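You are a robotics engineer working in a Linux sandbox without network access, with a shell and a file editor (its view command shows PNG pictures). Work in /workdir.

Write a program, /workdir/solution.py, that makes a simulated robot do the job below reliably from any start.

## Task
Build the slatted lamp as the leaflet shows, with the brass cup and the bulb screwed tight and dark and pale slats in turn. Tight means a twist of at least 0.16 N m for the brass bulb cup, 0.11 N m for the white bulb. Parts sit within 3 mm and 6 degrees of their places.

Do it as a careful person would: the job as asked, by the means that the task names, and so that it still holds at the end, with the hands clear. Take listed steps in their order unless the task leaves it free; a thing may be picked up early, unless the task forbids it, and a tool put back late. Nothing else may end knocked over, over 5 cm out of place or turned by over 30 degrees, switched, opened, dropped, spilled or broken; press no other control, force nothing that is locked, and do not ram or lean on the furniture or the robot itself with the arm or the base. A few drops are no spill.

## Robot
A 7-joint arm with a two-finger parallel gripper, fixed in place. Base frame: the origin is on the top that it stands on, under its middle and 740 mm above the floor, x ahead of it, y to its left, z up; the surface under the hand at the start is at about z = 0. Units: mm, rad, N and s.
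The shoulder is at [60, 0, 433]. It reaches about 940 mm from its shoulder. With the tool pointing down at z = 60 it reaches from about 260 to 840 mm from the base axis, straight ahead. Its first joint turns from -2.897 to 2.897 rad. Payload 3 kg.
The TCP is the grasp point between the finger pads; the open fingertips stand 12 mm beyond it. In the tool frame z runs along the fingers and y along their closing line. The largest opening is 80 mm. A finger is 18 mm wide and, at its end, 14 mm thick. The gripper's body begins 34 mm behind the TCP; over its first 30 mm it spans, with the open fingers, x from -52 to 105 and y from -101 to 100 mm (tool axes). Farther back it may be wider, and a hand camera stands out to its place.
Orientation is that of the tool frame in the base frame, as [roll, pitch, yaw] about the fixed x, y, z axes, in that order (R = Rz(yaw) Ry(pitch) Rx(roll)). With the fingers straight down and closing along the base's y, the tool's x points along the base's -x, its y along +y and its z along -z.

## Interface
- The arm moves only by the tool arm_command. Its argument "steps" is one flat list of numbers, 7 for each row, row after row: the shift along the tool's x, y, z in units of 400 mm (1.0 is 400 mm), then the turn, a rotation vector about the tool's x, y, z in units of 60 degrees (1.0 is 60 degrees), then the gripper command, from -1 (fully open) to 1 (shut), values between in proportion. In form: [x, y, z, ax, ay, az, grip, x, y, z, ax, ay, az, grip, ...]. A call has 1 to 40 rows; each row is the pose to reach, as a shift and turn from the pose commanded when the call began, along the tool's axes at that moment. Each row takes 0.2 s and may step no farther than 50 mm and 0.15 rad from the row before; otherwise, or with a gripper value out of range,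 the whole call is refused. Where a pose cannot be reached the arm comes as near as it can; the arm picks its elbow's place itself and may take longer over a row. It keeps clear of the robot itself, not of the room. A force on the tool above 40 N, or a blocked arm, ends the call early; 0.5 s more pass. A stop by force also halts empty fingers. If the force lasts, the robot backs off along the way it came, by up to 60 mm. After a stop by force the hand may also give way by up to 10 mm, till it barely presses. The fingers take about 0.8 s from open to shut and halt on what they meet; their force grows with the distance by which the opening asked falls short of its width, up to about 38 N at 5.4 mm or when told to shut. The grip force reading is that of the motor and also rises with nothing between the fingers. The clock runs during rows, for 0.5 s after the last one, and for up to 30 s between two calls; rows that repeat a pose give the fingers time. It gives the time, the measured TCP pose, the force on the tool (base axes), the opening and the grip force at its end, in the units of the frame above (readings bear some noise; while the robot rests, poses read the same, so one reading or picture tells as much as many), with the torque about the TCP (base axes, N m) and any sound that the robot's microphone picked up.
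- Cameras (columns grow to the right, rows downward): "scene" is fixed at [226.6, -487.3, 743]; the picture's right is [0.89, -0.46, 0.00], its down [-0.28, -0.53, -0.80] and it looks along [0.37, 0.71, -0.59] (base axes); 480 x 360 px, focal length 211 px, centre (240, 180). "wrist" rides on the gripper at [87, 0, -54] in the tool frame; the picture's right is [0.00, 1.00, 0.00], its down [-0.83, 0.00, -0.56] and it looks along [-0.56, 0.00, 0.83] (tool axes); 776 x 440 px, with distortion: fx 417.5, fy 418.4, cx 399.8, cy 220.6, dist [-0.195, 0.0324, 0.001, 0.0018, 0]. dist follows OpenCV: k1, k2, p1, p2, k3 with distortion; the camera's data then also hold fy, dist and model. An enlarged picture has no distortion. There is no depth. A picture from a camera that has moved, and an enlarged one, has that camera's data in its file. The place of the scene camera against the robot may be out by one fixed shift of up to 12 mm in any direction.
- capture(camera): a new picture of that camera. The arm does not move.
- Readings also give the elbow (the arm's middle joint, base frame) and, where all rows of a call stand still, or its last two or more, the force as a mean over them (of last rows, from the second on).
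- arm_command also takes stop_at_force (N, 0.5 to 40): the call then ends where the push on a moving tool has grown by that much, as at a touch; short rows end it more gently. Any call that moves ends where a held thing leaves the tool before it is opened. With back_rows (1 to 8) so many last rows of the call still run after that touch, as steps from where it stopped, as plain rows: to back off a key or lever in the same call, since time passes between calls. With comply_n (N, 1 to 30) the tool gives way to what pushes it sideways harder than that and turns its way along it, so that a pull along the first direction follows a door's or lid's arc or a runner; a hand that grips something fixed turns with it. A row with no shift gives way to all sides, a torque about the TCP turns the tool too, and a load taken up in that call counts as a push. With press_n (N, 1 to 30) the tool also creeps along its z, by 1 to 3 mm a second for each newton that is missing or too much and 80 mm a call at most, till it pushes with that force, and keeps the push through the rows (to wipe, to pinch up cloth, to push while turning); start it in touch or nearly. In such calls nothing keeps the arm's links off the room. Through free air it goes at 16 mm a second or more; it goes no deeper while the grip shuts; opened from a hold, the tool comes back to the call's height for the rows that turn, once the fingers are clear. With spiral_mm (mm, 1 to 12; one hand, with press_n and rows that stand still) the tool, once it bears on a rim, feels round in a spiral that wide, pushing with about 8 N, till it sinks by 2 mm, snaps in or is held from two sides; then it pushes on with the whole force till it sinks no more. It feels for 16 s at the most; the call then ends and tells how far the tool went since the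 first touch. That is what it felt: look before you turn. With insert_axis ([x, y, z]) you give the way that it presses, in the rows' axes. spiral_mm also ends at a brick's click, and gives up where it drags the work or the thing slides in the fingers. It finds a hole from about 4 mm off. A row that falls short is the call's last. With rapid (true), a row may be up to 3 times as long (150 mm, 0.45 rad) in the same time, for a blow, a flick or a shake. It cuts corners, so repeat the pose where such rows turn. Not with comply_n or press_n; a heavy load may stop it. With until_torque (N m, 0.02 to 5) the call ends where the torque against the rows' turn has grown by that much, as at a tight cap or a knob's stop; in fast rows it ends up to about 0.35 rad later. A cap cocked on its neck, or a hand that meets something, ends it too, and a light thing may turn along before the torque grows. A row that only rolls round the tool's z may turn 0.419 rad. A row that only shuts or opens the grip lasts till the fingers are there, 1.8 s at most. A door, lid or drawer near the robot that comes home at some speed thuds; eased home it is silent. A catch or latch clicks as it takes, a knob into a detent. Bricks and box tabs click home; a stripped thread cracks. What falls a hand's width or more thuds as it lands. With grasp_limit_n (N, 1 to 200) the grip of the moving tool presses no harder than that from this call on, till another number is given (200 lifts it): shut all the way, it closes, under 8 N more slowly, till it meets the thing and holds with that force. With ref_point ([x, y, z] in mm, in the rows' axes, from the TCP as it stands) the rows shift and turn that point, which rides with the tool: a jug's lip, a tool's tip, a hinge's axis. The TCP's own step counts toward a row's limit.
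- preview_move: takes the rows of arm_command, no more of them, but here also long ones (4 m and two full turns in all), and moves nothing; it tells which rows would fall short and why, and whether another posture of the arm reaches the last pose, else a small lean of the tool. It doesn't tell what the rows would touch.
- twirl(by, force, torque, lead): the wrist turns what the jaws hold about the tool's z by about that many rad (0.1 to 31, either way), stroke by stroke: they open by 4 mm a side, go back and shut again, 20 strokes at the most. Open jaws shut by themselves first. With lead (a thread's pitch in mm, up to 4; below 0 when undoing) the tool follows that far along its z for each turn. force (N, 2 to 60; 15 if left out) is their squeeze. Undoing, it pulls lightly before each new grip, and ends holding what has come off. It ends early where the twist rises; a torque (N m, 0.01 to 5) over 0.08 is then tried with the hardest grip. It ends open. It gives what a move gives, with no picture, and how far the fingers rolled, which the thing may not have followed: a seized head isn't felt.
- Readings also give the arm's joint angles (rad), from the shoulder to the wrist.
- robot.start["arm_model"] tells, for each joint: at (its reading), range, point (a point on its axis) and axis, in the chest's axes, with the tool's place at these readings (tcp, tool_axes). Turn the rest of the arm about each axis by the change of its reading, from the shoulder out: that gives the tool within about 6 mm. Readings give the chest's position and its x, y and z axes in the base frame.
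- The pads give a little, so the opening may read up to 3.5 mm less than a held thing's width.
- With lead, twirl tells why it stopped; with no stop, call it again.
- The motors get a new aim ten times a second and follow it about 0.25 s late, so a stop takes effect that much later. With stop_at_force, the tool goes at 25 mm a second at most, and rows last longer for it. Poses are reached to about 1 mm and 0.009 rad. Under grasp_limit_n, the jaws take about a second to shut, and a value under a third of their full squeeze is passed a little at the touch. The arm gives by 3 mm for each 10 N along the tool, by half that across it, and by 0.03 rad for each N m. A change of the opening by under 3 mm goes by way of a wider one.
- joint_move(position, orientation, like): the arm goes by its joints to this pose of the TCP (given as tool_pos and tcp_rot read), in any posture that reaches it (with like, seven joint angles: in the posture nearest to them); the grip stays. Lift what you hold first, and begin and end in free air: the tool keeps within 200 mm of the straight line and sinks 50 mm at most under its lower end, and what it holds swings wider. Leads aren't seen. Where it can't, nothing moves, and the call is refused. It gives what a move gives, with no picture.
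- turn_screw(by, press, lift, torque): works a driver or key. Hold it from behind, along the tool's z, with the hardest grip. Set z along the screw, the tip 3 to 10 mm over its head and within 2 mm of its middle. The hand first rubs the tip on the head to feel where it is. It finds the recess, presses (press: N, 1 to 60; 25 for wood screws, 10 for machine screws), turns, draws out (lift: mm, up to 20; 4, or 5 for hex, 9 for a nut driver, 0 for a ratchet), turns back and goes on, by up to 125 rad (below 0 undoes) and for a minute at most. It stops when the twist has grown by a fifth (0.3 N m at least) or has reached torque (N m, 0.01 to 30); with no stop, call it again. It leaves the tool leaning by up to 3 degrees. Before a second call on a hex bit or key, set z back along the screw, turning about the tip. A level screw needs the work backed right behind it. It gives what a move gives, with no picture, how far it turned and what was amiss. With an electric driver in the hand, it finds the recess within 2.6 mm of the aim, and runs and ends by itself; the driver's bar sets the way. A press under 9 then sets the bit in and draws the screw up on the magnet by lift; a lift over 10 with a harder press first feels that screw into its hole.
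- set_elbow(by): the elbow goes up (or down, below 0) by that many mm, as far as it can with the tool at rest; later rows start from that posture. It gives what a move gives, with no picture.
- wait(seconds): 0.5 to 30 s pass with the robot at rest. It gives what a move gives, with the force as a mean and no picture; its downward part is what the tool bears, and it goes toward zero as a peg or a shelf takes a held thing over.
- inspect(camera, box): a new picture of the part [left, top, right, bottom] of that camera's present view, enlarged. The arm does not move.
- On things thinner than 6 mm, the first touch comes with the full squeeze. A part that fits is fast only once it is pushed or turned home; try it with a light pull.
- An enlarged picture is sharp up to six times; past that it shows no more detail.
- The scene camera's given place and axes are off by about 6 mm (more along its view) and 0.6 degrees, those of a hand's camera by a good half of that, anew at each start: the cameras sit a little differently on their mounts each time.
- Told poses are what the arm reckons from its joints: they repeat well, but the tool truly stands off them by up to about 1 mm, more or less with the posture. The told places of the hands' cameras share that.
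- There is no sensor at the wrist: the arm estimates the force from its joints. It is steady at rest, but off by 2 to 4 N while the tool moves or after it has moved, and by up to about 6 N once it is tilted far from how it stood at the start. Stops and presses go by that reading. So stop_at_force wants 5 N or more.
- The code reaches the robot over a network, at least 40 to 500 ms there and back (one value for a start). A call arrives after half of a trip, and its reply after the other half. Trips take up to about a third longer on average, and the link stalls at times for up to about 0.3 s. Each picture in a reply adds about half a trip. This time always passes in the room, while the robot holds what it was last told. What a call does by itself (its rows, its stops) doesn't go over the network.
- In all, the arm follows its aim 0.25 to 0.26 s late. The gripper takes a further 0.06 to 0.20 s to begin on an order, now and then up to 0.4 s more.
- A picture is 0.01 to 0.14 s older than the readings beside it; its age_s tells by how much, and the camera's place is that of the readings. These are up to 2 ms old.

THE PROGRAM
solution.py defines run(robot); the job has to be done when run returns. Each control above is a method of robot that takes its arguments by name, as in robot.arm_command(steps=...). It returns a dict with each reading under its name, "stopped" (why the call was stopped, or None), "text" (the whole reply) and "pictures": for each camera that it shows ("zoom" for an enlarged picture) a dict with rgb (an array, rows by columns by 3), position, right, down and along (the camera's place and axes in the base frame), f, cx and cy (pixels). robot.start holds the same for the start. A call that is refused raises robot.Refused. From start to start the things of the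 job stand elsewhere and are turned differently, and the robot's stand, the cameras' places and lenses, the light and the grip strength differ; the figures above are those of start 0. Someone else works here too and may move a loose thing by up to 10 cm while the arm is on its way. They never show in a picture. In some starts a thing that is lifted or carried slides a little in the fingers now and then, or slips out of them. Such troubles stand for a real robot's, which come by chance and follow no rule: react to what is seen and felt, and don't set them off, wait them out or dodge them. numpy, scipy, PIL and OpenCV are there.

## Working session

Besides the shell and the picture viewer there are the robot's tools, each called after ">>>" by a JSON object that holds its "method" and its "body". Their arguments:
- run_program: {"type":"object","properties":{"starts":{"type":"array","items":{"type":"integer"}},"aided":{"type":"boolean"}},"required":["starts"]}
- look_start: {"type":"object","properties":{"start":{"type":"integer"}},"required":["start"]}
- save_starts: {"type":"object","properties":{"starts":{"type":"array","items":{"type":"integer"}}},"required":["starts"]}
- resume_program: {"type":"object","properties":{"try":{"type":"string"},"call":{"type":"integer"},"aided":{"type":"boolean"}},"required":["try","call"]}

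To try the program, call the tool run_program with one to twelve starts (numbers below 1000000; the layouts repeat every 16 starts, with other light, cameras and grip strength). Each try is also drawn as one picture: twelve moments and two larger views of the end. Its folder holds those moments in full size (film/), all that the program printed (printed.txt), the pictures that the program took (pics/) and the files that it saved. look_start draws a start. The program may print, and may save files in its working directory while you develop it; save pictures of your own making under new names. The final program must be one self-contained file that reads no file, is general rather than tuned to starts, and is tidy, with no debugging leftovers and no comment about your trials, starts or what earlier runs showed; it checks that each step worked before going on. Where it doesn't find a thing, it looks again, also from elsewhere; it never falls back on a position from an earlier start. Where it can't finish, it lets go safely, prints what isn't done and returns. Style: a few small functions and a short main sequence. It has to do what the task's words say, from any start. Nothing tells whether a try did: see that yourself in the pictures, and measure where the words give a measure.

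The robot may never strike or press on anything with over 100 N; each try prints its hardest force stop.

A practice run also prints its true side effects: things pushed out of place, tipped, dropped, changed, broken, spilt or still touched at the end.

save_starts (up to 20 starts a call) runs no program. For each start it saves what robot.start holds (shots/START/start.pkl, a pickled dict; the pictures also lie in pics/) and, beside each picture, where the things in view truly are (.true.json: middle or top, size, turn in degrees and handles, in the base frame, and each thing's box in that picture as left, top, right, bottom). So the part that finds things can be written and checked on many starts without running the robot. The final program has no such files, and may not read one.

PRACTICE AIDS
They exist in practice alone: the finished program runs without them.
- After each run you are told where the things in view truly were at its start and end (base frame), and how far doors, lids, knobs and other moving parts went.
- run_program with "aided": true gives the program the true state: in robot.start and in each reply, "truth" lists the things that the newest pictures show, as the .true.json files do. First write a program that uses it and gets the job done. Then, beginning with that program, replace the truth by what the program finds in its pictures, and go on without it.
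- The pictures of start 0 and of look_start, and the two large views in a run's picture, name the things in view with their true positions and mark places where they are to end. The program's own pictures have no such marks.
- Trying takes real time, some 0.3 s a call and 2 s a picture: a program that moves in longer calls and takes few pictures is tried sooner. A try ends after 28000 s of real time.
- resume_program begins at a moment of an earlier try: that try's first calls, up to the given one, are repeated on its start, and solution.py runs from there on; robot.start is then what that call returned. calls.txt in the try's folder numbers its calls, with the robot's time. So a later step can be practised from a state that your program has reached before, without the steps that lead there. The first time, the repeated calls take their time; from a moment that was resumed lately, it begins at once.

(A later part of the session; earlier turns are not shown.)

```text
truly, at the end (base frame, mm): weighted lamp foot middle [420.0, -254.0, 94.0], turned 12.0 degrees; walnut cone middle [420.0, -254.0, 48.0], turned -114.0 degrees; maple ball middle [420.0, -254.0, 81.0], turned 45.0 degrees; red disc middle [374.0, -336.0, 8.0], turned -67.0 degrees; cherry spool middle [563.0, -394.0, 16.0], turned 54.0 degrees; slotted hub middle [848.0, -183.0, 12.0], turned 25.0 degrees; walnut slat middle [310.0, -255.0, 62.0], turned 180.0 degrees; maple slat middle [190.0, -255.0, 62.0], turned 180.0 degrees; walnut slat middle [250.0, -325.0, 62.0], turned 180.0 degrees; maple slat middle [250.0, -255.0, 62.0], turned 180.0 degrees; walnut slat middle [130.0, -255.0, 62.0], turned 180.0 degrees; maple slat middle [310.0, -325.0, 62.0], turned 180.0 degrees; walnut slat middle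 [190.0, -325.0, 62.0], turned 180.0 degrees; maple slat middle [130.0, -325.0, 62.0], turned 180.0 degrees; brass bulb cup middle [663.0, -209.0, 24.0], turned 62.0 degrees; white bulb middle [613.0, -28.0, 40.0], turned 99.0 degrees
182 DROP maple ball 11 13 [418.8, -254.1, 239.5]
186 the maple ball has left the fingers
276 stop stopped in row 8: the held thing left the tool; the commanded pose is  thud False [430.1, -19.8, 239.6] tilt 0 [0.6, -0.8, 0.9] [0.342, -0.138, -0.424, 2.815, -0.119, 0.459, -0.639]
276 the maple ball has left the fingers
376 DROP red disc 13 17 [452.6, -265.9, 242.0]
380 the red disc has left the fingers
429 stop stopped in row 8: the held thing left the tool; the commanded pose is  thud False [474.9, -296.4, 233.7] tilt 0 [1.5, -1.8, -0.3] [-0.319, 0.227, -0.291, 2.37, 0.124, 0.548, -0.323]
429 the red disc has left the fingers
452 the red disc is out of reach
495 the red disc is out of reach
536 the red disc is out of reach
588 the red disc is out of reach
638 the red disc is out of reach
691 the red disc is out of reach
742 the red disc is out of reach
801 Not in place: red disc, cherry spool, birch hub, brass cup, white bulb, walnut slat, walnut slat, walnut slat, walnut slat, maple slat, maple slat, maple slat, maple slat

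start 288: the program ran to its end; ended at 776 s after 241 calls; force stops 0; side effects: none; picture: runs/051_start288/film.png
truly, at the start (base frame, mm): weighted lamp foot middle [337.0, 274.0, 94.0], turned 102.0 degrees; walnut cone middle [764.0, 421.0, 14.0], turned -52.0 degrees; maple ball middle [625.0, 89.0, 20.0], turned -80.0 degrees; red disc middle [543.0, 473.0, 8.0], turned -15.0 degrees; cherry spool middle [565.0, 263.0, 16.0], turned -47.0 degrees; slotted hub middle [664.0, 560.0, 12.0], turned 67.0 degrees; walnut slat middle [435.0, 145.0, 62.0], turned -135.0 degrees; maple slat middle [350.0, 60.0, 62.0], turned -135.0 degrees; walnut slat middle [442.0, 53.0, 62.0], turned -135.0 degrees; maple slat middle [392.0, 103.0, 62.0], turned -135.0 degrees; walnut slat middle [308.0, 18.0, 62.0], turned -135.0 degrees; maple slat middle [484.0, 95.0, 62.0], turned -135.0 degrees; walnut slat middle [400.0, 11.0, 62.0], turned -135.0 degrees; maple slat middle [357.0, -32.0, 62.0], turned -135.0 degrees; brass bulb cup middle [501.0, 47.0, 24.0], turned 69.0 degrees; white bulb middle [569.0, 380.0, 40.0], turned -139.0 degrees
truly, at the end (base frame, mm): weighted lamp foot middle [337.0, 274.0, 94.0], turned 102.0 degrees; walnut cone middle [337.0, 274.0, 48.0], turned 154.0 degrees; maple ball middle [780.0, 209.0, 23.0], turned -3.0 degrees; red disc middle [543.0, 473.0, 8.0], turned -15.0 degrees; cherry spool middle [565.0, 263.0, 16.0], turned -47.0 degrees; slotted hub middle [664.0, 560.0, 12.0], turned 67.0 degrees; walnut slat middle [435.0, 145.0, 62.0], turned -135.0 degrees; maple slat middle [350.0, 60.0, 62.0], turned -135.0 degrees; walnut slat middle [442.0, 53.0, 62.0], turned -135.0 degrees; maple slat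 middle [392.0, 103.0, 62.0], turned -135.0 degrees; walnut slat middle [308.0, 18.0, 62.0], turned -135.0 degrees; maple slat middle [484.0, 95.0, 62.0], turned -135.0 degrees; walnut slat middle [400.0, 11.0, 62.0], turned -135.0 degrees; maple slat middle [357.0, -32.0, 62.0], turned -135.0 degrees; brass bulb cup middle [501.0, 47.0, 24.0], turned 69.0 degrees; white bulb middle [569.0, 380.0, 40.0], turned -139.0 degrees
205 stop stopped in row 7: the held thing left the tool; the commanded pose is  None False [607.4, 102.3, 241.6] tilt 0 [-1.3, 0.9, -1.2] [0.798, 0.38, -0.611, 2.185, 0.356, 0.67, -1.902]
205 the maple ball has left the fingers
263 the maple ball is out of reach
322 rough maple ball False reach 779 tilt 8 w 0.0 24.7 q [ 0.4  0.9 -0.1  1.1  0.2  1.1  1.8]
322 rough maple ball False reach 779 tilt 8 w 0.0 24.7 q [ 0.4  0.9 -0.1  1.1  0.2  1.1  1.8]
322 the maple ball is out of reach
379 rough maple ball False reach 571 tilt 14 w 0.0 25.4 q [-0.   0.3  0.2  2.3  0.1  0.3 -0.4]
379 rough maple ball False reach 571 tilt 14 w 0.0 25.4 q [-0.   0.3  0.2  2.3  0.1  0.3 -0.4]
379 the maple ball is out of reach
441 the maple ball is out of reach
488 the maple ball is out of reach
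558 rough maple ball False reach 764 tilt 17 w 0.0 24.8 q [0.2 0.8 0.1 1.3 0.3 1.  1.7]
558 rough maple ball False reach 764 tilt 17 w 0.0 24.8 q [0.2 0.8 0.1 1.3 0.3 1.  1.7]
558 the maple ball is out of reach
619 the maple ball is out of reach
682 rough maple ball False reach 780 tilt 9 w 0.0 25.1 q [0.3 0.9 0.1 1.1 0.1 1.1 1.9]
682 rough maple ball False reach 780 tilt 9 w 0.0 25.1 q [0.3 0.9 0.1 1.1 0.1 1.1 1.9]
682 the maple ball is out of reach
744 rough maple ball False reach 571 tilt 14 w 0.0 24.7 q [ 0.2  0.3  0.1  2.3  0.2  0.3 -0.5]
744 rough maple ball False reach 571 tilt 14 w 0.0 24.7 q [ 0.2  0.3  0.1  2.3  0.2  0.3 -0.5]
744 the maple ball is out of reach
776 Not in place: maple ball, red disc, cherry spool, birch hub, brass cup, white bulb, walnut slat, walnut slat, walnut slat, walnut slat, maple slat, maple slat, maple slat, maple slat

start 289: the program ran to its end; ended at 1129 s after 537 calls; force stops 0; side effects: none; picture: runs/051_start289/film.png
truly, at the start (base frame, mm): weighted lamp foot middle [47.0, 460.0, 94.0], turned -130.0 degrees; walnut cone middle [351.0, 304.0, 14.0], turned 2.0 degrees; maple ball middle [350.0, 525.0, 20.0], turned 139.0 degrees; red disc middle [86.0, 612.0, 8.0], turned 41.0 degrees; cherry spool middle [199.0, 798.0, 16.0], turned -10.0 degrees; slotted hub middle [80.0, 790.0, 12.0], turned 64.0 degrees; walnut slat middle [205.0, 310.0, 62.0], turned -90.0 degrees; maple slat middle [205.0, 190.0, 62.0], turned -90.0 degrees; walnut slat middle [275.0, 250.0, 62.0], turned -90.0 degrees; maple slat middle [205.0, 250.0, 62.0], turned -90.0 degrees; walnut slat middle [205.0, 130.0, 62.0], turned -90.0 degrees; maple slat middle [275.0, 310.0, 62.0], turned -90.0 degrees; walnut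 slat middle [275.0, 190.0, 62.0], turned -90.0 degrees; maple slat middle [275.0, 130.0, 62.0], turned -90.0 degrees; brass bulb cup middle [231.0, 514.0, 24.0], turned -48.0 degrees; white bulb middle [193.0, 444.0, 40.0], turned -16.0 degrees
truly, at the end (base frame, mm): weighted lamp foot middle [47.0, 460.0, 94.0], turned -130.0 degrees; walnut cone middle [155.0, 379.0, 14.0], turned 82.0 degrees; maple ball middle [350.0, 525.0, 20.0], turned 139.0 degrees; red disc middle [86.0, 612.0, 8.0], turned 41.0 degrees; cherry spool middle [199.0, 798.0, 16.0], turned -10.0 degrees; slotted hub middle [80.0, 790.0, 12.0], turned 64.0 degrees; walnut slat middle [205.0, 310.0, 62.0], turned -90.0 degrees; maple slat middle [205.0, 190.0, 62.0], turned -90.0 degrees; walnut slat middle [275.0, 250.0, 62.0], turned -90.0 degrees; maple slat middle [205.0, 250.0, 62.0], turned -90.0 degrees; walnut slat middle [205.0, 130.0, 62.0], turned -90.0 degrees; maple slat middle [275.0, 310.0, 62.0], turned -90.0 degrees; walnut slat middle [275.0, 190.0, 62.0], turned -90.0 degrees; maple slat middle [275.0, 130.0, 62.0], turned -90.0 degrees; brass bulb cup middle [231.0, 514.0, 24.0], turned -48.0 degrees; white bulb middle [193.0, 444.0, 40.0], turned -16.0 degrees
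133 DROP walnut cone 12 15 [48.3, 461.6, 230.1]
137 the walnut cone has left the fingers
190 rough walnut cone False reach 432 tilt 17 w 0.0 35.2 q [ 0.9 -0.2  0.4  2.8 -0.   0.3 -2.8]
190 rough walnut cone False reach 432 tilt 17 w 0.0 35.2 q [ 0.9 -0.2  0.4  2.8 -0.   0.3 -2.8]
190 the walnut cone is out of reach
318 rough walnut cone False reach 432 tilt 17 w 0.0 34.8 q [ 1.1 -0.2  0.2  2.8 -0.2  0.3 -2.7]
318 rough walnut cone False reach 432 tilt 17 w 0.0 34.8 q [ 1.1 -0.2  0.2  2.8 -0.2  0.3 -2.7]
318 the walnut cone is out of reach
437 rough walnut cone False reach 432 tilt 17 w 0.0 35.4 q [ 1.1 -0.2  0.2  2.8 -0.1  0.3 -2.8]
437 rough walnut cone False reach 432 tilt 17 w 0.0 35.4 q [ 1.1 -0.2  0.2  2.8 -0.1  0.3 -2.8]
437 the walnut cone is out of reach
602 rough walnut cone False reach 432 tilt 17 w 69.8 0.0 q [ 1.1 -0.2  0.2  2.8 -0.2  0.3 -2.7]
605 rough walnut cone False reach 432 tilt 17 w 69.8 0.0 q [ 1.1 -0.2  0.2  2.8 -0.2  0.3 -2.7]
605 the walnut cone is out of reach
740 rough walnut cone False reach 432 tilt 17 w 69.8 0.1 q [ 1.1 -0.2  0.2  2.8 -0.1  0.3 -2.8]
743 rough walnut cone False reach 432 tilt 17 w 69.8 0.1 q [ 1.1 -0.2  0.2  2.8 -0.1  0.3 -2.8]
743 the walnut cone is out of reach
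852 rough walnut cone False reach 432 tilt 17 w 69.8 0.0 q [ 1.1 -0.2  0.2  2.8 -0.2  0.3 -2.7]
852 rough walnut cone False reach 432 tilt 17 w 69.8 0.0 q [ 1.1 -0.2  0.2  2.8 -0.2  0.3 -2.7]
852 the walnut cone is out of reach
941 rough walnut cone False reach 382 tilt 14 w 69.8 0.1 q [ 0.7 -0.1  0.1  2.7  0.4  0.6 -2.2]
943 rough walnut cone False reach 382 tilt 14 w 69.8 0.0 q [ 0.7 -0.1  0.1  2.7  0.4  0.6 -2.2]
943 the walnut cone is out of reach
964 rough walnut cone False reach 432 tilt 18 w 69.8 0.0 q [ 1.  -0.2  0.3  2.8 -0.1  0.3 -2.8]
964 rough walnut cone False reach 432 tilt 18 w 69.8 0.0 q [ 1.  -0.2  0.3  2.8 -0.1  0.3 -2.8]
964 the walnut cone is out of reach
1097 rough walnut cone False reach 432 tilt 18 w 69.8 0.1 q [ 1.1 -0.2  0.2  2.8 -0.2  0.3 -2.7]
1097 rough walnut cone False reach 432 tilt 18 w 69.8 0.1 q [ 1.1 -0.2  0.2  2.8 -0.2  0.3 -2.7]
1097 the walnut cone is out of reach
1129 Not in place: walnut cone, maple ball, red disc, cherry spool, birch hub, brass cup, white bulb, walnut slat, walnut slat, walnut slat, walnut slat, maple slat, maple slat, maple slat, maple slat

start 290: the program ran to its end; ended at 1788 s after 885 calls; force stops 1, the hardest at 40 N; side effects: none; picture: runs/051_start290/film.png
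truly, at the start (base frame, mm): weighted lamp foot middle [419.0, -84.0, 94.0], turned -84.0 degrees; walnut cone middle [537.0, -430.0, 14.0], turned 160.0 degrees; maple ball middle [524.0, -221.0, 20.0], turned 152.0 degrees; red disc middle [559.0, -144.0, 8.0], turned -165.0 degrees; cherry spool middle [453.0, -387.0, 16.0], turned -148.0 degrees; slotted hub middle [729.0, -149.0, 12.0], turned -119.0 degrees; walnut slat middle [310.0, -255.0, 62.0], turned 180.0 degrees; maple slat middle [190.0, -255.0, 62.0], turned 180.0 degrees; walnut slat middle [250.0, -325.0, 62.0], turned 180.0 degrees; maple slat middle [250.0, -255.0, 62.0], turned 180.0 degrees; walnut slat middle [130.0, -255.0, 62.0], turned 180.0 degrees; maple slat middle [310.0, -325.0, 62.0], turned 180.0 degrees; walnut slat middle [190.0, -325.0, 62.0], turned 180.0 degrees; maple slat middle [130.0, -325.0, 62.0], turned 180.0 degrees; brass bulb cup middle [610.0, -252.0, 24.0], turned 7.0 degrees; white bulb middle [411.0, -247.0, 40.0], turned 132.0 degrees
truly, at the end (base frame, mm): weighted lamp foot middle [418.0, -84.0, 94.0], turned -87.0 degrees; walnut cone middle [418.0, -84.0, 47.0], turned -174.0 degrees; maple ball middle [418.0, -84.0, 81.0], turned 151.0 degrees; red disc middle [418.0, -84.0, 109.0], turned -167.0 degrees; slotted hub middle [418.0, -84.0, 161.0], turned -129.0 degrees; walnut slat middle [412.0, -37.0, 207.0], turned -174.0 degrees; maple slat middle [380.0, -54.0, 207.0], turned -129.0 degrees; walnut slat middle [423.0, -132.0, 207.0], turned -174.0 degrees; maple slat middle [388.0, -122.0, 207.0], turned 141.0 degrees; walnut slat middle [370.0, -90.0, 207.0], turned -84.0 degrees; maple slat middle [441.0, -360.0, 4.0], turned 29.0 degrees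; walnut slat middle [465.0, -79.0, 207.0], turned -84.0 degrees; maple slat middle [455.0, -114.0, 207.0], turned -129.0 degrees; white bulb middle [418.0, -84.0, 237.0], turned 146.0 degrees
299 DROP birch hub 9 14 [497.7, -103.0, 243.3]
302 the birch hub has left the fingers
369 feel [-0.3  0.3  0.4]
392 DROP brass cup 0 13 [609.1, -253.4, 84.0]
396 the brass cup has left the fingers
776 DROP walnut slat 7 14 [359.6, -193.1, 412.0]
779 the walnut slat has left the fingers
889 rough walnut slat True reach 321 tilt 2 w 29.3 28.0 q [-0.5  0.7 -0.2  2.7 -0.4 -0.4 -1.5]
979 nudge (2, 0) 9.8 [-0.6, -3.4, 0.7]
986 nudge (-2, 0) 9.4 [-0.2, -3.4, -2.2]
995 nudge (0, 1.5) 8.6 [-0.9, -3.3, -0.4]
1000 slid walnut slat [0.16, 0.2] [-1.  -0.8  2.6] [-2.1  0.  -0. ]
1000 the walnut slat has turned in the fingers
1008 slid walnut slat [0.27, 0.01, 0.5, -0.05, -0.31, -0.15] [3.9 0.  1.3] [1.5 0.8 0. ]
1071 DROP maple slat 8 16 [383.6, -263.5, 410.2]
1074 the maple slat has left the fingers
1286 rough maple slat True reach 356 tilt 1 w 29.3 27.7 q [-1.   0.7 -0.   2.7 -0.1 -0.2 -0.6]
1351 there is no way to bring the maple slat to its place
1394 unwind True [-0.789, -0.604, -0.017, 2.599, -0.009, 1.145, 0.009]
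1483 there is no way to bring the maple slat to its place
1501 there is no way to bring the maple slat to its place
1518 there is no way to bring the maple slat to its place
1534 there is no way to bring the maple slat to its place
1550 there is no way to bring the maple slat to its place
1567 there is no way to bring the maple slat to its place
1583 there is no way to bring the maple slat to its place
1600 there is no way to bring the maple slat to its place
1617 there is no way to bring the maple slat to its place
1633 there is no way to bring the maple slat to its place
1651 there is no way to bring the maple slat to its place
1668 there is no way to bring the maple slat to its place
1686 there is no way to bring the maple slat to its place
1706 there is no way to bring the maple slat to its place
1726 there is no way to bring the maple slat to its place
1745 there is no way to bring the maple slat to its place
1788 Not in place: maple slat

start 291: the program ran to its end; ended at 1465 s after 624 calls; force stops 0; side effects: none; picture: runs/051_start291/film.png
truly, at the start (base frame, mm): weighted lamp foot middle [335.0, 246.0, 94.0], turned 155.0 degrees; walnut cone middle [469.0, 113.0, 14.0], turned -154.0 degrees; maple ball middle [460.0, 408.0, 20.0], turned -33.0 degrees; red disc middle [250.0, 115.0, 8.0], turned 111.0 degrees; cherry spool middle [505.0, 307.0, 16.0], turned 26.0 degrees; slotted hub middle [676.0, 428.0, 12.0], turned 93.0 degrees; walnut slat middle [329.0, -32.0, 62.0], turned -135.0 degrees; maple slat middle [244.0, -117.0, 62.0], turned -135.0 degrees; walnut slat middle [336.0, -124.0, 62.0], turned -135.0 degrees; maple slat middle [286.0, -74.0, 62.0], turned -135.0 degrees; walnut slat middle [202.0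, -159.0, 62.0], turned -135.0 degrees; maple slat middle [378.0, -81.0, 62.0], turned -135.0 degrees; walnut slat middle [293.0, -166.0, 62.0], turned -135.0 degrees; maple slat middle [251.0, -209.0, 62.0], turned -135.0 degrees; brass bulb cup middle [525.0, 209.0, 24.0], turned 70.0 degrees; white bulb middle [395.0, 1.0, 40.0], turned -103.0 degrees
truly, at the end (base frame, mm): weighted lamp foot middle [334.0, 245.0, 94.0], turned 149.0 degrees; walnut cone middle [334.0, 245.0, 47.0], turned -139.0 degrees; maple ball middle [334.0, 245.0, 81.0], turned -49.0 degrees; red disc middle [333.0, 245.0, 109.0], turned 139.0 degrees; slotted hub middle [334.0, 245.0, 161.0], turned 84.0 degrees; walnut slat middle [286.0, 251.0, 207.0], turned -96.0 degrees; maple slat middle [294.0, -166.0, 62.0], turned -135.0 degrees; walnut slat middle [381.0, 240.0, 207.0], turned -97.0 degrees; maple slat middle [329.0, -31.0, 62.0], turned -135.0 degrees; walnut slat middle [339.0, 293.0, 207.0], turned -6.0 degrees; maple slat middle [378.0, -81.0, 62.0], turned -135.0 degrees; walnut slat middle [194.0, -70.0, 4.0], turned -42.0 degrees; maple slat middle [251.0, -209.0, 62.0], turned -135.0 degrees; brass bulb cup middle [334.0, 245.0, 196.0], turned 77.0 degrees; white bulb middle [334.0, 245.0, 237.0], turned 101.0 degrees
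 32 w 50.2 0.0 q [ 0.3  0.1  0.6  2.3 -0.3  1.3 -0.4]
948 rough walnut slat False reach 404 tilt 32 w 50.2 0.0 q [ 0.3  0.1  0.6  2.3 -0.3  1.3 -0.4]
995 rough walnut slat False reach 285 tilt 31 w 50.2 0.0 q [-0.5  0.2 -0.2  2.7  0.1  0.8  0. ]
995 rough walnut slat False reach 285 tilt 31 w 50.2 0.0 q [-0.5  0.2 -0.2  2.7  0.1  0.8  0. ]
1030 rough walnut slat False reach 270 tilt 24 w 49.6 0.1 q [-0.2  0.1  0.1  2.9 -0.6  0.6 -0.3]
1030 rough walnut slat False reach 270 tilt 24 w 49.6 0.1 q [-0.2  0.1  0.1  2.9 -0.6  0.6 -0.3]
1030 the walnut slat is out of reach
1082 rough walnut slat False reach 289 tilt 14 w 49.6 0.0 q [-0.6 -0.3 -0.6  2.9 -0.1  0.7 -2.7]
1087 rough walnut slat False reach 289 tilt 14 w 49.6 0.0 q [-0.6 -0.3 -0.6  2.9 -0.1  0.7 -2.7]
1087 the walnut slat is out of reach
1136 rough walnut slat False reach 289 tilt 14 w 49.6 0.0 q [-0.6 -0.3 -0.7  2.9 -0.1  0.7 -2.6]
1140 rough walnut slat False reach 289 tilt 14 w 49.6 0.1 q [-0.6 -0.3 -0.7  2.9 -0.1  0.7 -2.6]
1140 the walnut slat is out of reach
1191 rough walnut slat False reach 295 tilt 14 w 49.6 0.1 q [ 0.5 -0.3 -0.4  2.9 -0.3  0.7 -3.3]
1191 rough walnut slat False reach 295 tilt 14 w 49.6 0.1 q [ 0.5 -0.3 -0.4  2.9 -0.3  0.7 -3.3]
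1191 the walnut slat is out of reach
1234 rough walnut slat False reach 190 tilt 34 w 49.6 0.0 q [-0.3 -0.6  0.1  2.9 -0.1  1.3 -0.2]
1237 rough walnut slat False reach 190 tilt 34 w 49.6 0.1 q [-0.3 -0.6  0.1  2.9 -0.1  1.3 -0.2]
1237 the walnut slat is out of reach
1278 rough walnut slat False reach 288 tilt 14 w 49.6 0.0 q [-0.4 -0.4 -0.9  2.9 -0.3  0.7 -2.5]
1282 rough walnut slat False reach 288 tilt 14 w 49.6 0.2 q [-0.4 -0.4 -0.9  2.9 -0.3  0.7 -2.5]
1282 the walnut slat is out of reach
1333 rough walnut slat False reach 290 tilt 14 w 49.6 0.0 q [-0.7 -0.3 -0.4  2.9 -0.   0.7 -2.7]
1336 rough walnut slat False reach 290 tilt 14 w 49.6 0.0 q [-0.7 -0.3 -0.4  2.9 -0.   0.7 -2.7]
1336 the walnut slat is out of reach
1382 rough walnut slat False reach 288 tilt 14 w 49.6 0.0 q [-0.7 -0.3 -0.5  2.9 -0.1  0.7 -2.7]
1386 rough walnut slat False reach 288 tilt 14 w 49.6 0.1 q [-0.7 -0.3 -0.5  2.9 -0.1  0.7 -2.7]
1386 the walnut slat is out of reach
1431 rough walnut slat False reach 294 tilt 14 w 49.6 0.1 q [ 0.3 -0.2 -0.2  2.9 -0.2  0.7 -3.4]
1435 rough walnut slat False reach 294 tilt 14 w 49.6 0.2 q [ 0.3 -0.2 -0.2  2.9 -0.2  0.7 -3.4]
1435 the walnut slat is out of reach
1465 Not in place: walnut slat, maple slat, maple slat, maple slat, maple slat

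start 292: the program ran to its end; ended at 1221 s after 594 calls; force stops 0; side effects: none; picture: runs/051_start292/film.png
truly, at the start (base frame, mm): weighted lamp foot middle [442.0, 333.0, 94.0], turned -177.0 degrees; walnut cone middle [183.0, 283.0, 14.0], turned 176.0 degrees; maple ball middle [242.0, 144.0, 20.0], turned 85.0 degrees; red disc middle [347.0, 486.0, 8.0], turned -55.0 degrees; cherry spool middle [392.0, 142.0, 16.0], turned 112.0 degrees; slotted hub middle [80.0, 390.0, 12.0], turned -87.0 degrees; walnut slat middle [590.0, 355.0, 62.0], turned 0.0 degrees; maple slat middle [710.0, 355.0, 62.0], turned 0.0 degrees; walnut slat middle [650.0, 425.0, 62.0], turned 0.0 degrees; maple slat middle [650.0, 355.0, 62.0], turned 0.0 degrees; walnut slat middle [770.0, 355.0, 62.0], turned 0.0 degrees; maple slat middle [590.0, 425.0, 62.0], turned 0.0 degrees; walnut slat middle [710.0, 425.0, 62.0], turned 0.0 degrees; maple slat middle [770.0, 425.0, 62.0], turned 0.0 degrees; brass bulb cup middle [216.0, 433.0, 24.0], turned -153.0 degrees; white bulb middle [438.0, 524.0, 40.0], turned 30.0 degrees
truly, at the end (base frame, mm): weighted lamp foot middle [442.0, 333.0, 94.0], turned -177.0 degrees; walnut cone middle [442.0, 333.0, 47.0], turned 154.0 degrees; maple ball middle [442.0, 333.0, 81.0], turned -161.0 degrees; slotted hub middle [442.0, 333.0, 161.0], turned -135.0 degrees; walnut slat middle [479.0, 321.0, 218.0], turned -57.0 degrees; maple slat middle [710.0, 355.0, 62.0], turned 0.0 degrees; walnut slat middle [479.0, 295.0, 207.0], turned 45.0 degrees; maple slat middle [650.0, 355.0, 62.0], turned 0.0 degrees; walnut slat middle [476.0, 367.0, 207.0], turned 135.0 degrees; maple slat middle [590.0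, 425.0, 62.0], turned 0.0 degrees; walnut slat middle [408.0, 367.0, 207.0], turned 45.0 degrees; maple slat middle [770.0, 425.0, 62.0], turned 0.0 degrees; white bulb middle [442.0, 333.0, 237.0], turned 26.0 degrees
162 stop stopped in row 8: the held thing left the tool; the commanded pose is  None False [250.5, 152.0, 236.3] tilt 21 [-2.2, -0.4, 2.5] [0.735, -0.318, -0.054, 2.962, -0.058, 0.864, -0.175]
162 the maple ball has left the fingers
236 the maple ball has left the fingers
238 stop stopped in row 3: the held thing left the tool; the commanded pose is  None False [206.1, 97.8, 77.1] tilt 29 [-1.9, -0.1, 2.5] [0.698, 0.398, -0.037, 2.939, 0.536, 0.328, -3.332]
342 DROP red disc 0 11 [347.5, 485.8, 67.4]
345 the red disc has left the fingers
430 DROP cherry spool 10 12 [442.3, 333.9, 238.3]
432 the cherry spool has left the fingers
498 stop stopped in row 1: the held thing left the tool; the commanded pose is  None False [471.3, 151.3, 67.1] tilt 0 [0.0, 0.4, 2.5] [0.194, 0.588, 0.07, 2.475, -0.445, 0.087, 1.141]
498 the cherry spool has left the fingers
961 nudge (0, 0) 1.2 [-0.5, -0.3, 3.4]
980 DROP walnut slat 12 15 [406.3, 300.7, 410.9]
983 the walnut slat has left the fingers
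1212 the walnut slat is nowhere to be seen
1221 Not in place: walnut slat, maple slat, maple slat, maple slat, maple slat

start 293: the program ran to its end; ended at 1339 s after 600 calls; force stops 0; side effects: none; picture: runs/051_start293/film.png
truly, at the start (base frame, mm): weighted lamp foot middle [421.0, -234.0, 94.0], turned -85.0 degrees; walnut cone middle [559.0, -230.0, 14.0], turned 173.0 degrees; maple ball middle [615.0, -122.0, 20.0], turned 106.0 degrees; red disc middle [285.0, -208.0, 8.0], turned -107.0 degrees; cherry spool middle [691.0, -182.0, 16.0], turned 65.0 degrees; slotted hub middle [827.0, -351.0, 12.0], turned 82.0 degrees; walnut slat middle [260.0, -305.0, 62.0], turned 180.0 degrees; maple slat middle [140.0, -305.0, 62.0], turned 180.0 degrees; walnut slat middle [200.0, -375.0, 62.0], turned 180.0 degrees; maple slat middle [200.0, -305.0, 62.0], turned 180.0 degrees; walnut slat middle [80.0, -305.0, 62.0], turned 180.0 degrees; maple slat middle [260.0, -375.0, 62.0], turned 180.0 degrees; walnut slat middle [140.0, -375.0, 62.0], turned 180.0 degrees; maple slat middle [80.0, -375.0, 62.0], turned 180.0 degrees; brass bulb cup middle [313.0, -390.0, 24.0], turned 110.0 degrees; white bulb middle [550.0, -328.0, 40.0], turned -90.0 degrees
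truly, at the end (base frame, mm): weighted lamp foot middle [420.0, -233.0, 94.0], turned -90.0 degrees; walnut cone middle [420.0, -233.0, 47.0], turned 142.0 degrees; maple ball middle [420.0, -233.0, 81.0], turned 87.0 degrees; red disc middle [420.0, -233.0, 109.0], turned -101.0 degrees; slotted hub middle [420.0, -233.0, 161.0], turned -96.0 degrees; walnut slat middle [450.0, -271.0, 207.0], turned -141.0 degrees; maple slat middle [140.0, -305.0, 62.0], turned 180.0 degrees; walnut slat middle [-127.0, -384.0, 12.0], turned -137.0 degrees; maple slat middle [-147.0, -364.0, 4.0], turned -135.0 degrees; walnut slat middle [383.0, -264.0, 207.0], turned 128.0 degrees; maple slat middle [260.0, -375.0, 62.0], turned 180.0 degrees; walnut slat middle [391.0, -196.0, 207.0], turned -141.0 degrees; maple slat middle [80.0, -375.0, 62.0], turned 180.0 degrees; brass bulb cup middle [420.0, -233.0, 196.0], turned 116.0 degrees; white bulb middle [420.0, -233.0, 237.0], turned -93.0 degrees
136 DROP walnut cone 10 12 [420.8, -234.9, 230.7]
140 the walnut cone has left the fingers
267 DROP maple ball 0 12 [613.8, -121.7, 69.4]
271 the maple ball has left the fingers
446 feel [ 0.2 -0.4 -0.5]
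728 DROP walnut slat 6 15 [232.9, -357.3, 410.9]
731 the walnut slat has left the fingers
754 the maple slat is not where it was
920 rough walnut slat True reach 338 tilt 32 w 29.5 37.7 q [-1.2  0.5 -0.   2.5  0.3  0.7  0.1]
988 stop stopped in row 1: the held thing left the tool; the commanded pose is  None False [-161.2, -350.9, 69.8] tilt 25 [0.9, -0.9, -0.3] [-1.789, 0.592, -0.342, 2.417, 1.527, 0.6, -2.756]
988 the walnut slat has left the fingers
1011 the maple slat is not where it was
1326 the maple slat is nowhere to be seen
1339 Not in place: walnut slat, maple slat, maple slat, maple slat, maple slat

start 294: the program ran to its end; ended at 1233 s after 626 calls; force stops 0; side effects: none; picture: runs/051_start294/film.png
truly, at the start (base frame, mm): weighted lamp foot middle [375.0, 367.0, 94.0], turned -151.0 degrees; walnut cone middle [563.0, 65.0, 14.0], turned -39.0 degrees; maple ball middle [563.0, 305.0, 20.0], turned 4.0 degrees; red disc middle [467.0, 524.0, 8.0], turned 79.0 degrees; cherry spool middle [634.0, 273.0, 16.0], turned -154.0 degrees; slotted hub middle [712.0, 431.0, 12.0], turned 128.0 degrees; walnut slat middle [435.0, 145.0, 62.0], turned -135.0 degrees; maple slat middle [350.0, 60.0, 62.0], turned -135.0 degrees; walnut slat middle [442.0, 53.0, 62.0], turned -135.0 degrees; maple slat middle [392.0, 103.0, 62.0], turned -135.0 degrees; walnut slat middle [308.0, 18.0, 62.0], turned -135.0 degrees; maple slat middle [484.0, 96.0, 62.0], turned -135.0 degrees; walnut slat middle [400.0, 11.0, 62.0], turned -135.0 degrees; maple slat middle [357.0, -32.0, 62.0], turned -135.0 degrees; brass bulb cup middle [641.0, 90.0, 24.0], turned 155.0 degrees; white bulb middle [560.0, 582.0, 40.0], turned 131.0 degrees
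truly, at the end (base frame, mm): weighted lamp foot middle [371.0, 373.0, 94.0], turned 137.0 degrees; walnut cone middle [371.0, 372.0, 47.0], turned -105.0 degrees; maple ball middle [370.0, 373.0, 81.0], turned 168.0 degrees; slotted hub middle [370.0, 372.0, 161.0], turned 63.0 degrees; walnut slat middle [413.0, 351.0, 207.0], turned -118.0 degrees; maple slat middle [416.0, 387.0, 207.0], turned -73.0 degrees; walnut slat middle [328.0, 395.0, 207.0], turned -118.0 degrees; maple slat middle [325.0, 358.0, 207.0], turned -72.0 degrees; walnut slat middle [348.0, 330.0, 207.0], turned -27.0 degrees; maple slat middle [356.0, 418.0, 207.0], turned -162.0 degrees; walnut slat middle [393.0, 415.0, 207.0], turned -27.0 degrees; maple slat middle [385.0, 327.0, 207.0], turned -162.0 degrees; brass bulb cup middle [371.0, 373.0, 196.0], turned 112.0 degrees; white bulb middle [371.0, 373.0, 237.0], turned -149.0 degrees
154 stop stopped in row 1: the held thing left the tool; the commanded pose is  None False [561.6, 306.0, 70.5] tilt 1 [-0.2, 1.7, 0.0] [0.653, 0.773, -0.091, 1.986, 0.138, 0.384, -1.979]
154 the maple ball has left the fingers
246 DROP red disc 4 11 [449.3, 489.3, 238.2]
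249 the red disc has left the fingers
374 feel [ 1.2  0.9 -1. ]
543 DROP white bulb 5 14 [530.6, 552.6, 309.9]
545 the white bulb has left the fingers
782 DROP walnut slat 0 23 [397.2, 11.5, 155.7]
784 the walnut slat has left the fingers
888 DROP maple slat 0 17 [482.6, 95.8, 155.4]
891 the maple slat has left the fingers
936 stop stopped in row 15: the held thing left the tool; the commanded pose is thud False [402.0, 278.3, 410.2] tilt 0 [-0.8, 3.5, 2.4] [0.01, -0.368, 0.639, 2.44, 0.26, 1.019, -1.011]
936 the maple slat has left the fingers
1086 rough maple slat True reach 457 tilt 16 w 7.6 34.1 q [ 0.   0.9  0.4  2.4  0.4 -0.3 -1.2]
1160 unwind True [0.023, -0.607, 0.002, 2.602, 0.0, 1.145, -0.003]
1190 nudge (0, 0) 20.9 [-1.1, 0.8, 0.8]
1196 nudge (2, 0) 20.8 [0.3, 0.9, -0.5]
1197 slid maple slat [0.43, 0.43] [-3.5  1.  -0.1] [-0.6  1.9  0. ]
1203 nudge (-2, 0) 20.7 [-1.1, 1.5, -0.1]
1210 nudge (0, 1.5) 20.9 [-1.8, 2.5, 2.5]
1216 nudge (0, -1.5) 21.3 [0.1, 2.1, 1.7]
1223 nudge (4, 0) 20.9 [-2.4, 2.0, 2.0]
1229 nudge (-4, 0) 9.9 [-0.6, 4.6, -0.9]
1232 The lamp is built.

start 295: the program ran to its end; ended at 859 s after 354 calls; force stops 0; side effects: none; picture: runs/051_start295/film.png
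truly, at the start (base frame, mm): weighted lamp foot middle [498.0, -275.0, 94.0], turned -175.0 degrees; walnut cone middle [304.0, -444.0, 14.0], turned 136.0 degrees; maple ball middle [522.0, -500.0, 20.0], turned -45.0 degrees; red disc middle [522.0, -147.0, 8.0], turned -54.0 degrees; cherry spool middle [356.0, -228.0, 16.0], turned 19.0 degrees; slotted hub middle [757.0, -180.0, 12.0], turned 138.0 degrees; walnut slat middle [310.0, -305.0, 62.0], turned 180.0 degrees; maple slat middle [190.0, -305.0, 62.0], turned 180.0 degrees; walnut slat middle [250.0, -375.0, 62.0], turned 180.0 degrees; maple slat middle [250.0, -305.0, 62.0], turned 180.0 degrees; walnut slat middle [130.0, -305.0, 62.0], turned 180.0 degrees; maple slat middle [310.0, -375.0, 62.0], turned 180.0 degrees; walnut slat middle [190.0, -375.0, 62.0], turned 180.0 degrees; maple slat middle [130.0, -375.0, 62.0], turned 180.0 degrees; brass bulb cup middle [331.0, -98.0, 24.0], turned 32.0 degrees; white bulb middle [612.0, -147.0, 40.0], turned -33.0 degrees
truly, at the end (base frame, mm): weighted lamp foot middle [498.0, -275.0, 94.0], turned -175.0 degrees; walnut cone middle [661.0, -32.0, 20.0], turned -130.0 degrees; maple ball middle [522.0, -500.0, 20.0], turned -45.0 degrees; red disc middle [522.0, -147.0, 8.0], turned -54.0 degrees; cherry spool middle [356.0, -228.0, 16.0], turned 19.0 degrees; slotted hub middle [757.0, -180.0, 12.0], turned 138.0 degrees; walnut slat middle [310.0, -305.0, 62.0], turned 180.0 degrees; maple slat middle [190.0, -305.0, 62.0], turned 180.0 degrees; walnut slat middle [250.0, -375.0, 62.0], turned 180.0 degrees; maple slat middle [250.0, -305.0, 62.0], turned 180.0 degrees; walnut slat middle [130.0, -305.0, 62.0], turned 180.0 degrees;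 maple slat middle [310.0, -375.0, 62.0], turned 180.0 degrees; walnut slat middle [190.0, -375.0, 62.0], turned 180.0 degrees; maple slat middle [130.0, -375.0, 62.0], turned 180.0 degrees; brass bulb cup middle [331.0, -98.0, 24.0], turned 32.0 degrees; white bulb middle [612.0, -147.0, 40.0], turned -33.0 degrees
123 DROP walnut cone 12 14 [500.7, -275.1, 229.9]
126 the walnut cone has left the fingers
211 rough walnut cone True reach 498 tilt 0 w 54.2 39.9 q [-0.6  0.8 -0.1  2.2  0.4  0.1 -2.5]
234 unwind True [0.119, -0.607, 0.003, 2.602, 0.003, 1.143, -0.003]
296 rough walnut cone True reach 491 tilt 32 w 53.4 40.1 q [ 0.3  0.8 -0.2  2.2  2.2  0.5 -2.7]
375 rough walnut cone True reach 488 tilt 32 w 54.8 39.9 q [ 0.5  0.8 -0.5  2.2  1.9  0.8 -2.6]
458 rough walnut cone True reach 481 tilt 32 w 53.4 39.8 q [ 0.5  0.8 -0.4  2.2  1.9  0.7 -2.7]
542 rough walnut cone True reach 447 tilt 32 w 53.8 40.1 q [ 2.2 -1.1 -2.4  2.5  0.4 -0.3 -1.9]
568 unwind True [0.141, -0.606, 0.003, 2.601, -0.002, 1.148, 0.002]
630 rough walnut cone True reach 465 tilt 32 w 54.4 39.8 q [ 0.3  0.8 -0.2  2.3  2.1  0.6 -2.8]
720 rough walnut cone True reach 494 tilt 32 w 55.0 39.6 q [ 0.1  0.9 -0.1  1.9  0.4  1.  -3. ]
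787 rough walnut cone False reach 375 tilt 15 w 70.0 0.2 q [ 0.3 -0.2  0.1  2.9 -0.6  0.3  1.4]
787 rough walnut cone False reach 375 tilt 15 w 70.0 0.2 q [ 0.3 -0.2  0.1  2.9 -0.6  0.3  1.4]
787 the walnut cone is out of reach
846 rough walnut cone True reach 533 tilt 32 w 54.8 39.8 q [ 0.1  1.  -0.1  1.6  0.2  1.1 -3.2]
859 Not in place: walnut cone, maple ball, red disc, cherry spool, birch hub, brass cup, white bulb, walnut slat, walnut slat, walnut slat, walnut slat, maple slat, maple slat, maple slat, maple slat
```

```bash
cd /workdir; cat dev/fake.py; cat dev/mkres.py; for r in 288 295 289 287; do echo == $r; grep "locate\|pick\|rough" runs/051_start$r/all.txt | sed -n '12,60p' | cut -c1-150 | awk '!s[$3 $4 $5 $6]++' | tail -9; done
```

```text
# offline kinematic stand-in for the robot, for testing the planner
import sys,time,pickle,re,numpy as np
sys.path.insert(0,'/workdir/dev')
from util import truth,bench
src=''.join(open(f'/workdir/src/{f}').read() for f in ('a_model.py','b_vision.py','c_arm.py','d_bench.py','e_job.py'))
src=re.sub(r'.*# DEV\n','',src)
exec(compile(src,'sol','exec'))
class Fake:
    class Refused(Exception): pass
    def __init__(s,i):
        s.start=pickle.load(open(f'/workdir/shots/{i}/start.pkl','rb')); s.r=dict(s.start); s.r['elbow']=[0,0,2000]; s.r['joint angles']=[0]*7; s.start['elbow']=[0,0,2000]; s.t=0; s.w=80
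        s.T=shift(*s.start['tool_pos']); s.T[:3,:3]=Rotation.from_euler('xyz',s.start['tcp_rot']).as_matrix(); s.i=i; s.log=[]
    def arm_command(s,steps,**k):
        R=np.array(steps).reshape(-1,7); r=R[-1]; s.T=s.T@shift(*r[:3]*400)@turn(*r[3:6]*np.pi/3); s.t+=.2*len(R)+.7
        w=(1-r[6])*40
        s.r=dict(s.r,tool_pos=s.T[:3,3].tolist(),tcp_rot=Rotation.from_matrix(s.T[:3,:3]).as_euler('xyz').tolist(),width=w if w>1 else s.w,text='',stopped=None)
        return s.r
    def preview_move(s,steps): return {'text':''}
    def twirl(s,**k): return dict(s.r,stopped='twist')
exec(open('/workdir/dev/leaf.py').read())
def survey(self):
    i=self.robot.i; c,u,v=bench(i); self.rack.pose=R=shift(*c)@turn(z=np.arctan2(u[1],u[0])); self.block.pose=R@shift(-420,45)
    self.leaflet.pose=R@leaf(i)@shift(-220,0,2)@turn(x=-np.pi/6)
    for t in truth(i):
        w=t['name'].split(); P=shift(*t['centre'][:2],t['foot_top_z'][0])@turn(z=np.radians(t['yaw']))
        [p for p in self.parts if p.kind==w[-1] and p.pose is None and (p.round or p.name==t['name'])][0].pose=P
    self.arm.move(*climb(self.arm.tool,420))
Job.survey=survey
for n in ('look_at','look_in_hand','view'): setattr(Job,n,lambda *a:None)
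Job.look_at_lamp=Job.height_on_lamp=lambda *a:0
def find(s,p):
    p.lost=False
    if p.kind=='slat' and .2<abs(p.pose[2,1])<.9:
        p.pose=p.pose@turn(z=np.radians(70)); p.pose=shift(z=-apply(p.pose,p.points)[:,2].min())@p.pose
Job.find=find
def lower(s,g,d): s.arm.move(g@inv(s.arm.hold)); return g
Job.lower=lower
pk=Job.grasp
def pick(self,part,goals,rough=False):
    tr=self.arm.travel
    def travel(goal,solids,lowest=0,then=()):
        self.robot.w=self.arm.opening-10
        return tr(goal,solids,lowest,then)
    self.arm.travel=travel; r0=np.hypot(part.pose[0,3]-60,part.pose[1,3])
    try: ok=pk(self,part,goals,rough)
    finally: del self.arm.travel
    t=np.degrees(tilt(self.arm.tool))
    if rough: self.robot.log.append('R')
    self.robot.log.append(f"{part.name[:1] if part.kind=='slat' else part.kind[:2]}"+(f"[r{r0:.0f} t{t:.0f} w{self.robot.w:.0f}]" if ok is not None and (t>1 or (part.kind=='slat' and self.robot.w>20)) else '')+('' if ok is not None else '!'))
    return ok
Job.grasp=pick
pd=Job.stand
def put_down(self,places):
    p=self.arm.held; a=p.pose[:2,3].copy(); pd(self,places); self.robot.log.append(f'->{norm(a-p.pose[:2,3]):.0f}'+('L' if p.pose[2,2]<.5 else ''))
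Job.stand=put_down
mr=Job.make_room
def make_room(self):
    a=self.foot.pose[:2,3].copy(); ok=self.lamp_fits(self.foot.pose); mr(self)
    if not ok: self.robot.log.append(f'{a.round()}=>{self.foot.pose[:2,3].round()}')
Job.make_room=make_room
if __name__=='__main__':
  for i in (list(map(int,sys.argv[2:])) or range(16))[int(sys.argv[1])::2]:
    f=Fake(i); t=time.time(); print=lambda *a:f.log.append('<'+str(a[0])[:40]+'>'); run(f); del print; print(i,round(time.time()-t),round(f.t),' '.join(f.log),flush=True)
# mkres.py STEPS RUN:n ... : harness that resumes RUN with the state logged at picture #n (1-based), chosen by the clock
import sys,pickle,base64,glob
St={}
for a in sys.argv[2:]:
    run,n,*t=a.split(':'); n=int(n); l=pickle.load(open(f'/workdir/runs/{run}/log.pkl','rb'))[n-1]
    calls=[c.split() for c in open(f'/workdir/runs/{run}/calls.txt')]; print(run,'call',[c for c in calls if c[-1]=='capture'][n-1],l['clock'],l['held'])
    St[float(t[0]) if t else l['clock']]=([(a,b,None if c is None else c.tolist()) for a,b,c in l['things']],l['corr'].tolist())
S=pickle.load(open('/workdir/shots/0/start.pkl','rb'))
blob=base64.b64encode(pickle.dumps((St,{k:S[k] for k in ('arm_model','chest position')}))).decode()
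open('/workdir/dev/res.py','w').write(f'''
import base64
_St,_model=pickle.loads(base64.b64decode("{blob}"))
_chain=Chain.__init__
Chain.__init__=lambda s,start:_chain(s,_model)
def survey(self):
    self.arm.reply=self.robot.wait(seconds=.5); self.arm.opening=self.arm.reply['width']
    _things,_corr=_St[min(_St,key=lambda t:abs(t-self.arm.reply['clock']))]
    for p,(n,m,P) in zip([*self.parts,self.rack,self.block,self.leaflet],_things): p.pose=P and np.array(P); p.mounted=p.done=m
    self.mount(*self.lamp()); self.correction=np.array(_corr)
Bench.survey=survey
_step=Job.step; _n=[0]
def step(self):
    _n[0]+=1
    if _n[0]>{sys.argv[1]}: raise Missing('harness end')
    _step(self)
Job.step=step
''')
== 288
 379.4 #35    locate maple ball 0.161 (array([783.4, 212.5,   1.5]), 10)
 379.4 #35    locate maple ball 0.178 (array([781.7, 204.6,  40.6]), 164)
 488.3 #43    locate maple ball 0.113 (array([781.6, 210.3,   0. ]), 0)
 488.3 #43    locate maple ball 0.168 (array([783.3, 213. ,   1.5]), 10)
 558.1 #47    locate maple ball 0.151 (array([786.5, 210.6,   2.5]), 17)
 558.1 #47    locate maple ball 0.154 (array([786.4, 210.6,   2.4]), 17)
 619.1 #51    locate maple ball 0.123 (array([781.5, 210.3,   0. ]), 0)
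 619.1 #51    locate maple ball 0.162 (array([781.3, 214.7,   1.9]), 14)
 682.4 #55    locate maple ball 0.136 (array([784.4, 211.7,   1.9]), 11)
== 295
 500.7 #42    locate walnut cone 0.383 (array([507.6,  26.5,  26.1]), 179)
 500.7 #42    locate walnut cone 0.389 (array([507.5,  26.5,  26.1]), 179)
 584.6 #47    locate walnut cone 0.039 (array([525. ,  23.9,   0. ]), 0)
 584.6 #47    locate walnut cone 0.365 (array([525.2,  24.3,  26.4]), 179)
 677.1 #52    locate walnut cone 0.071 (array([554.7,   7.7,   0. ]), 0)
 677.1 #52    locate walnut cone 0.351 (array([554.6,   8.4,  26.5]), 180)
 753.6 #57    locate walnut cone 0.028 (array([598. ,  16.6,   0. ]), 0)
 753.6 #57    locate walnut cone 0.331 (array([593.8,  24.2,  26.6]), 179)
 753.6 #57    locate walnut cone 0.336 (array([593.8,  24.2,  26.6]), 179)
== 289
 411.9 #52    locate walnut cone 0.027 (array([159.6, 380.3,   0. ]), 0)
 411.9 #52    locate walnut cone 0.325 (array([153.2, 378.7,  27.7]), 176)
 411.9 #52    locate walnut cone 0.334 (array([153.5, 378.9,  27.3]), 180)
 437.4 #56    locate walnut cone 0.033 (array([153.6, 378.5,   0. ]), 0)
 437.4 #56    locate walnut cone 0.386 (array([153.7, 379.1,  26.3]), 180)
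 496.4 #60    locate walnut cone 0.023 (array([164. , 379.4,   0. ]), 0)
 542.1 #69    locate walnut cone 0.338 (array([153.8, 379. ,  26.8]), 177)
 542.1 #69    locate walnut cone 0.339 (array([153.4, 379. ,  27.1]), 179)
 570.7 #73    locate walnut cone 0.017 (array([159.7, 382.4,   0. ]), 0)
== 287
 494.7 #51    locate red disc 0.32 (array([ 373.3, -336.1,    0. ]), 0)
 494.7 #51    locate red disc 0.308 (array([ 373.1, -336.2,   16.3]), 179)
 494.7 #51    locate red disc 0.316 (array([ 373.3, -336.1,   16.3]), 179)
 536.3 #55    locate red disc 0.251 (array([ 373.2, -335.7,    0. ]), 0)
 536.3 #55    locate red disc 0.248 (array([ 373.1, -335.8,    0.5]), 2)
 536.3 #55    locate red disc 0.241 (array([ 373.1, -335.9,    0.3]), 1)
 588.1 #59    locate red disc 0.34 (array([ 373.3, -336. ,    0. ]), 0)
 588.1 #59    locate red disc 0.332 (array([ 373.1, -336.2,   16.2]), 179)
 588.1 #59    locate red disc 0.343 (array([ 373.3, -336.1,   16.2]), 179)
```

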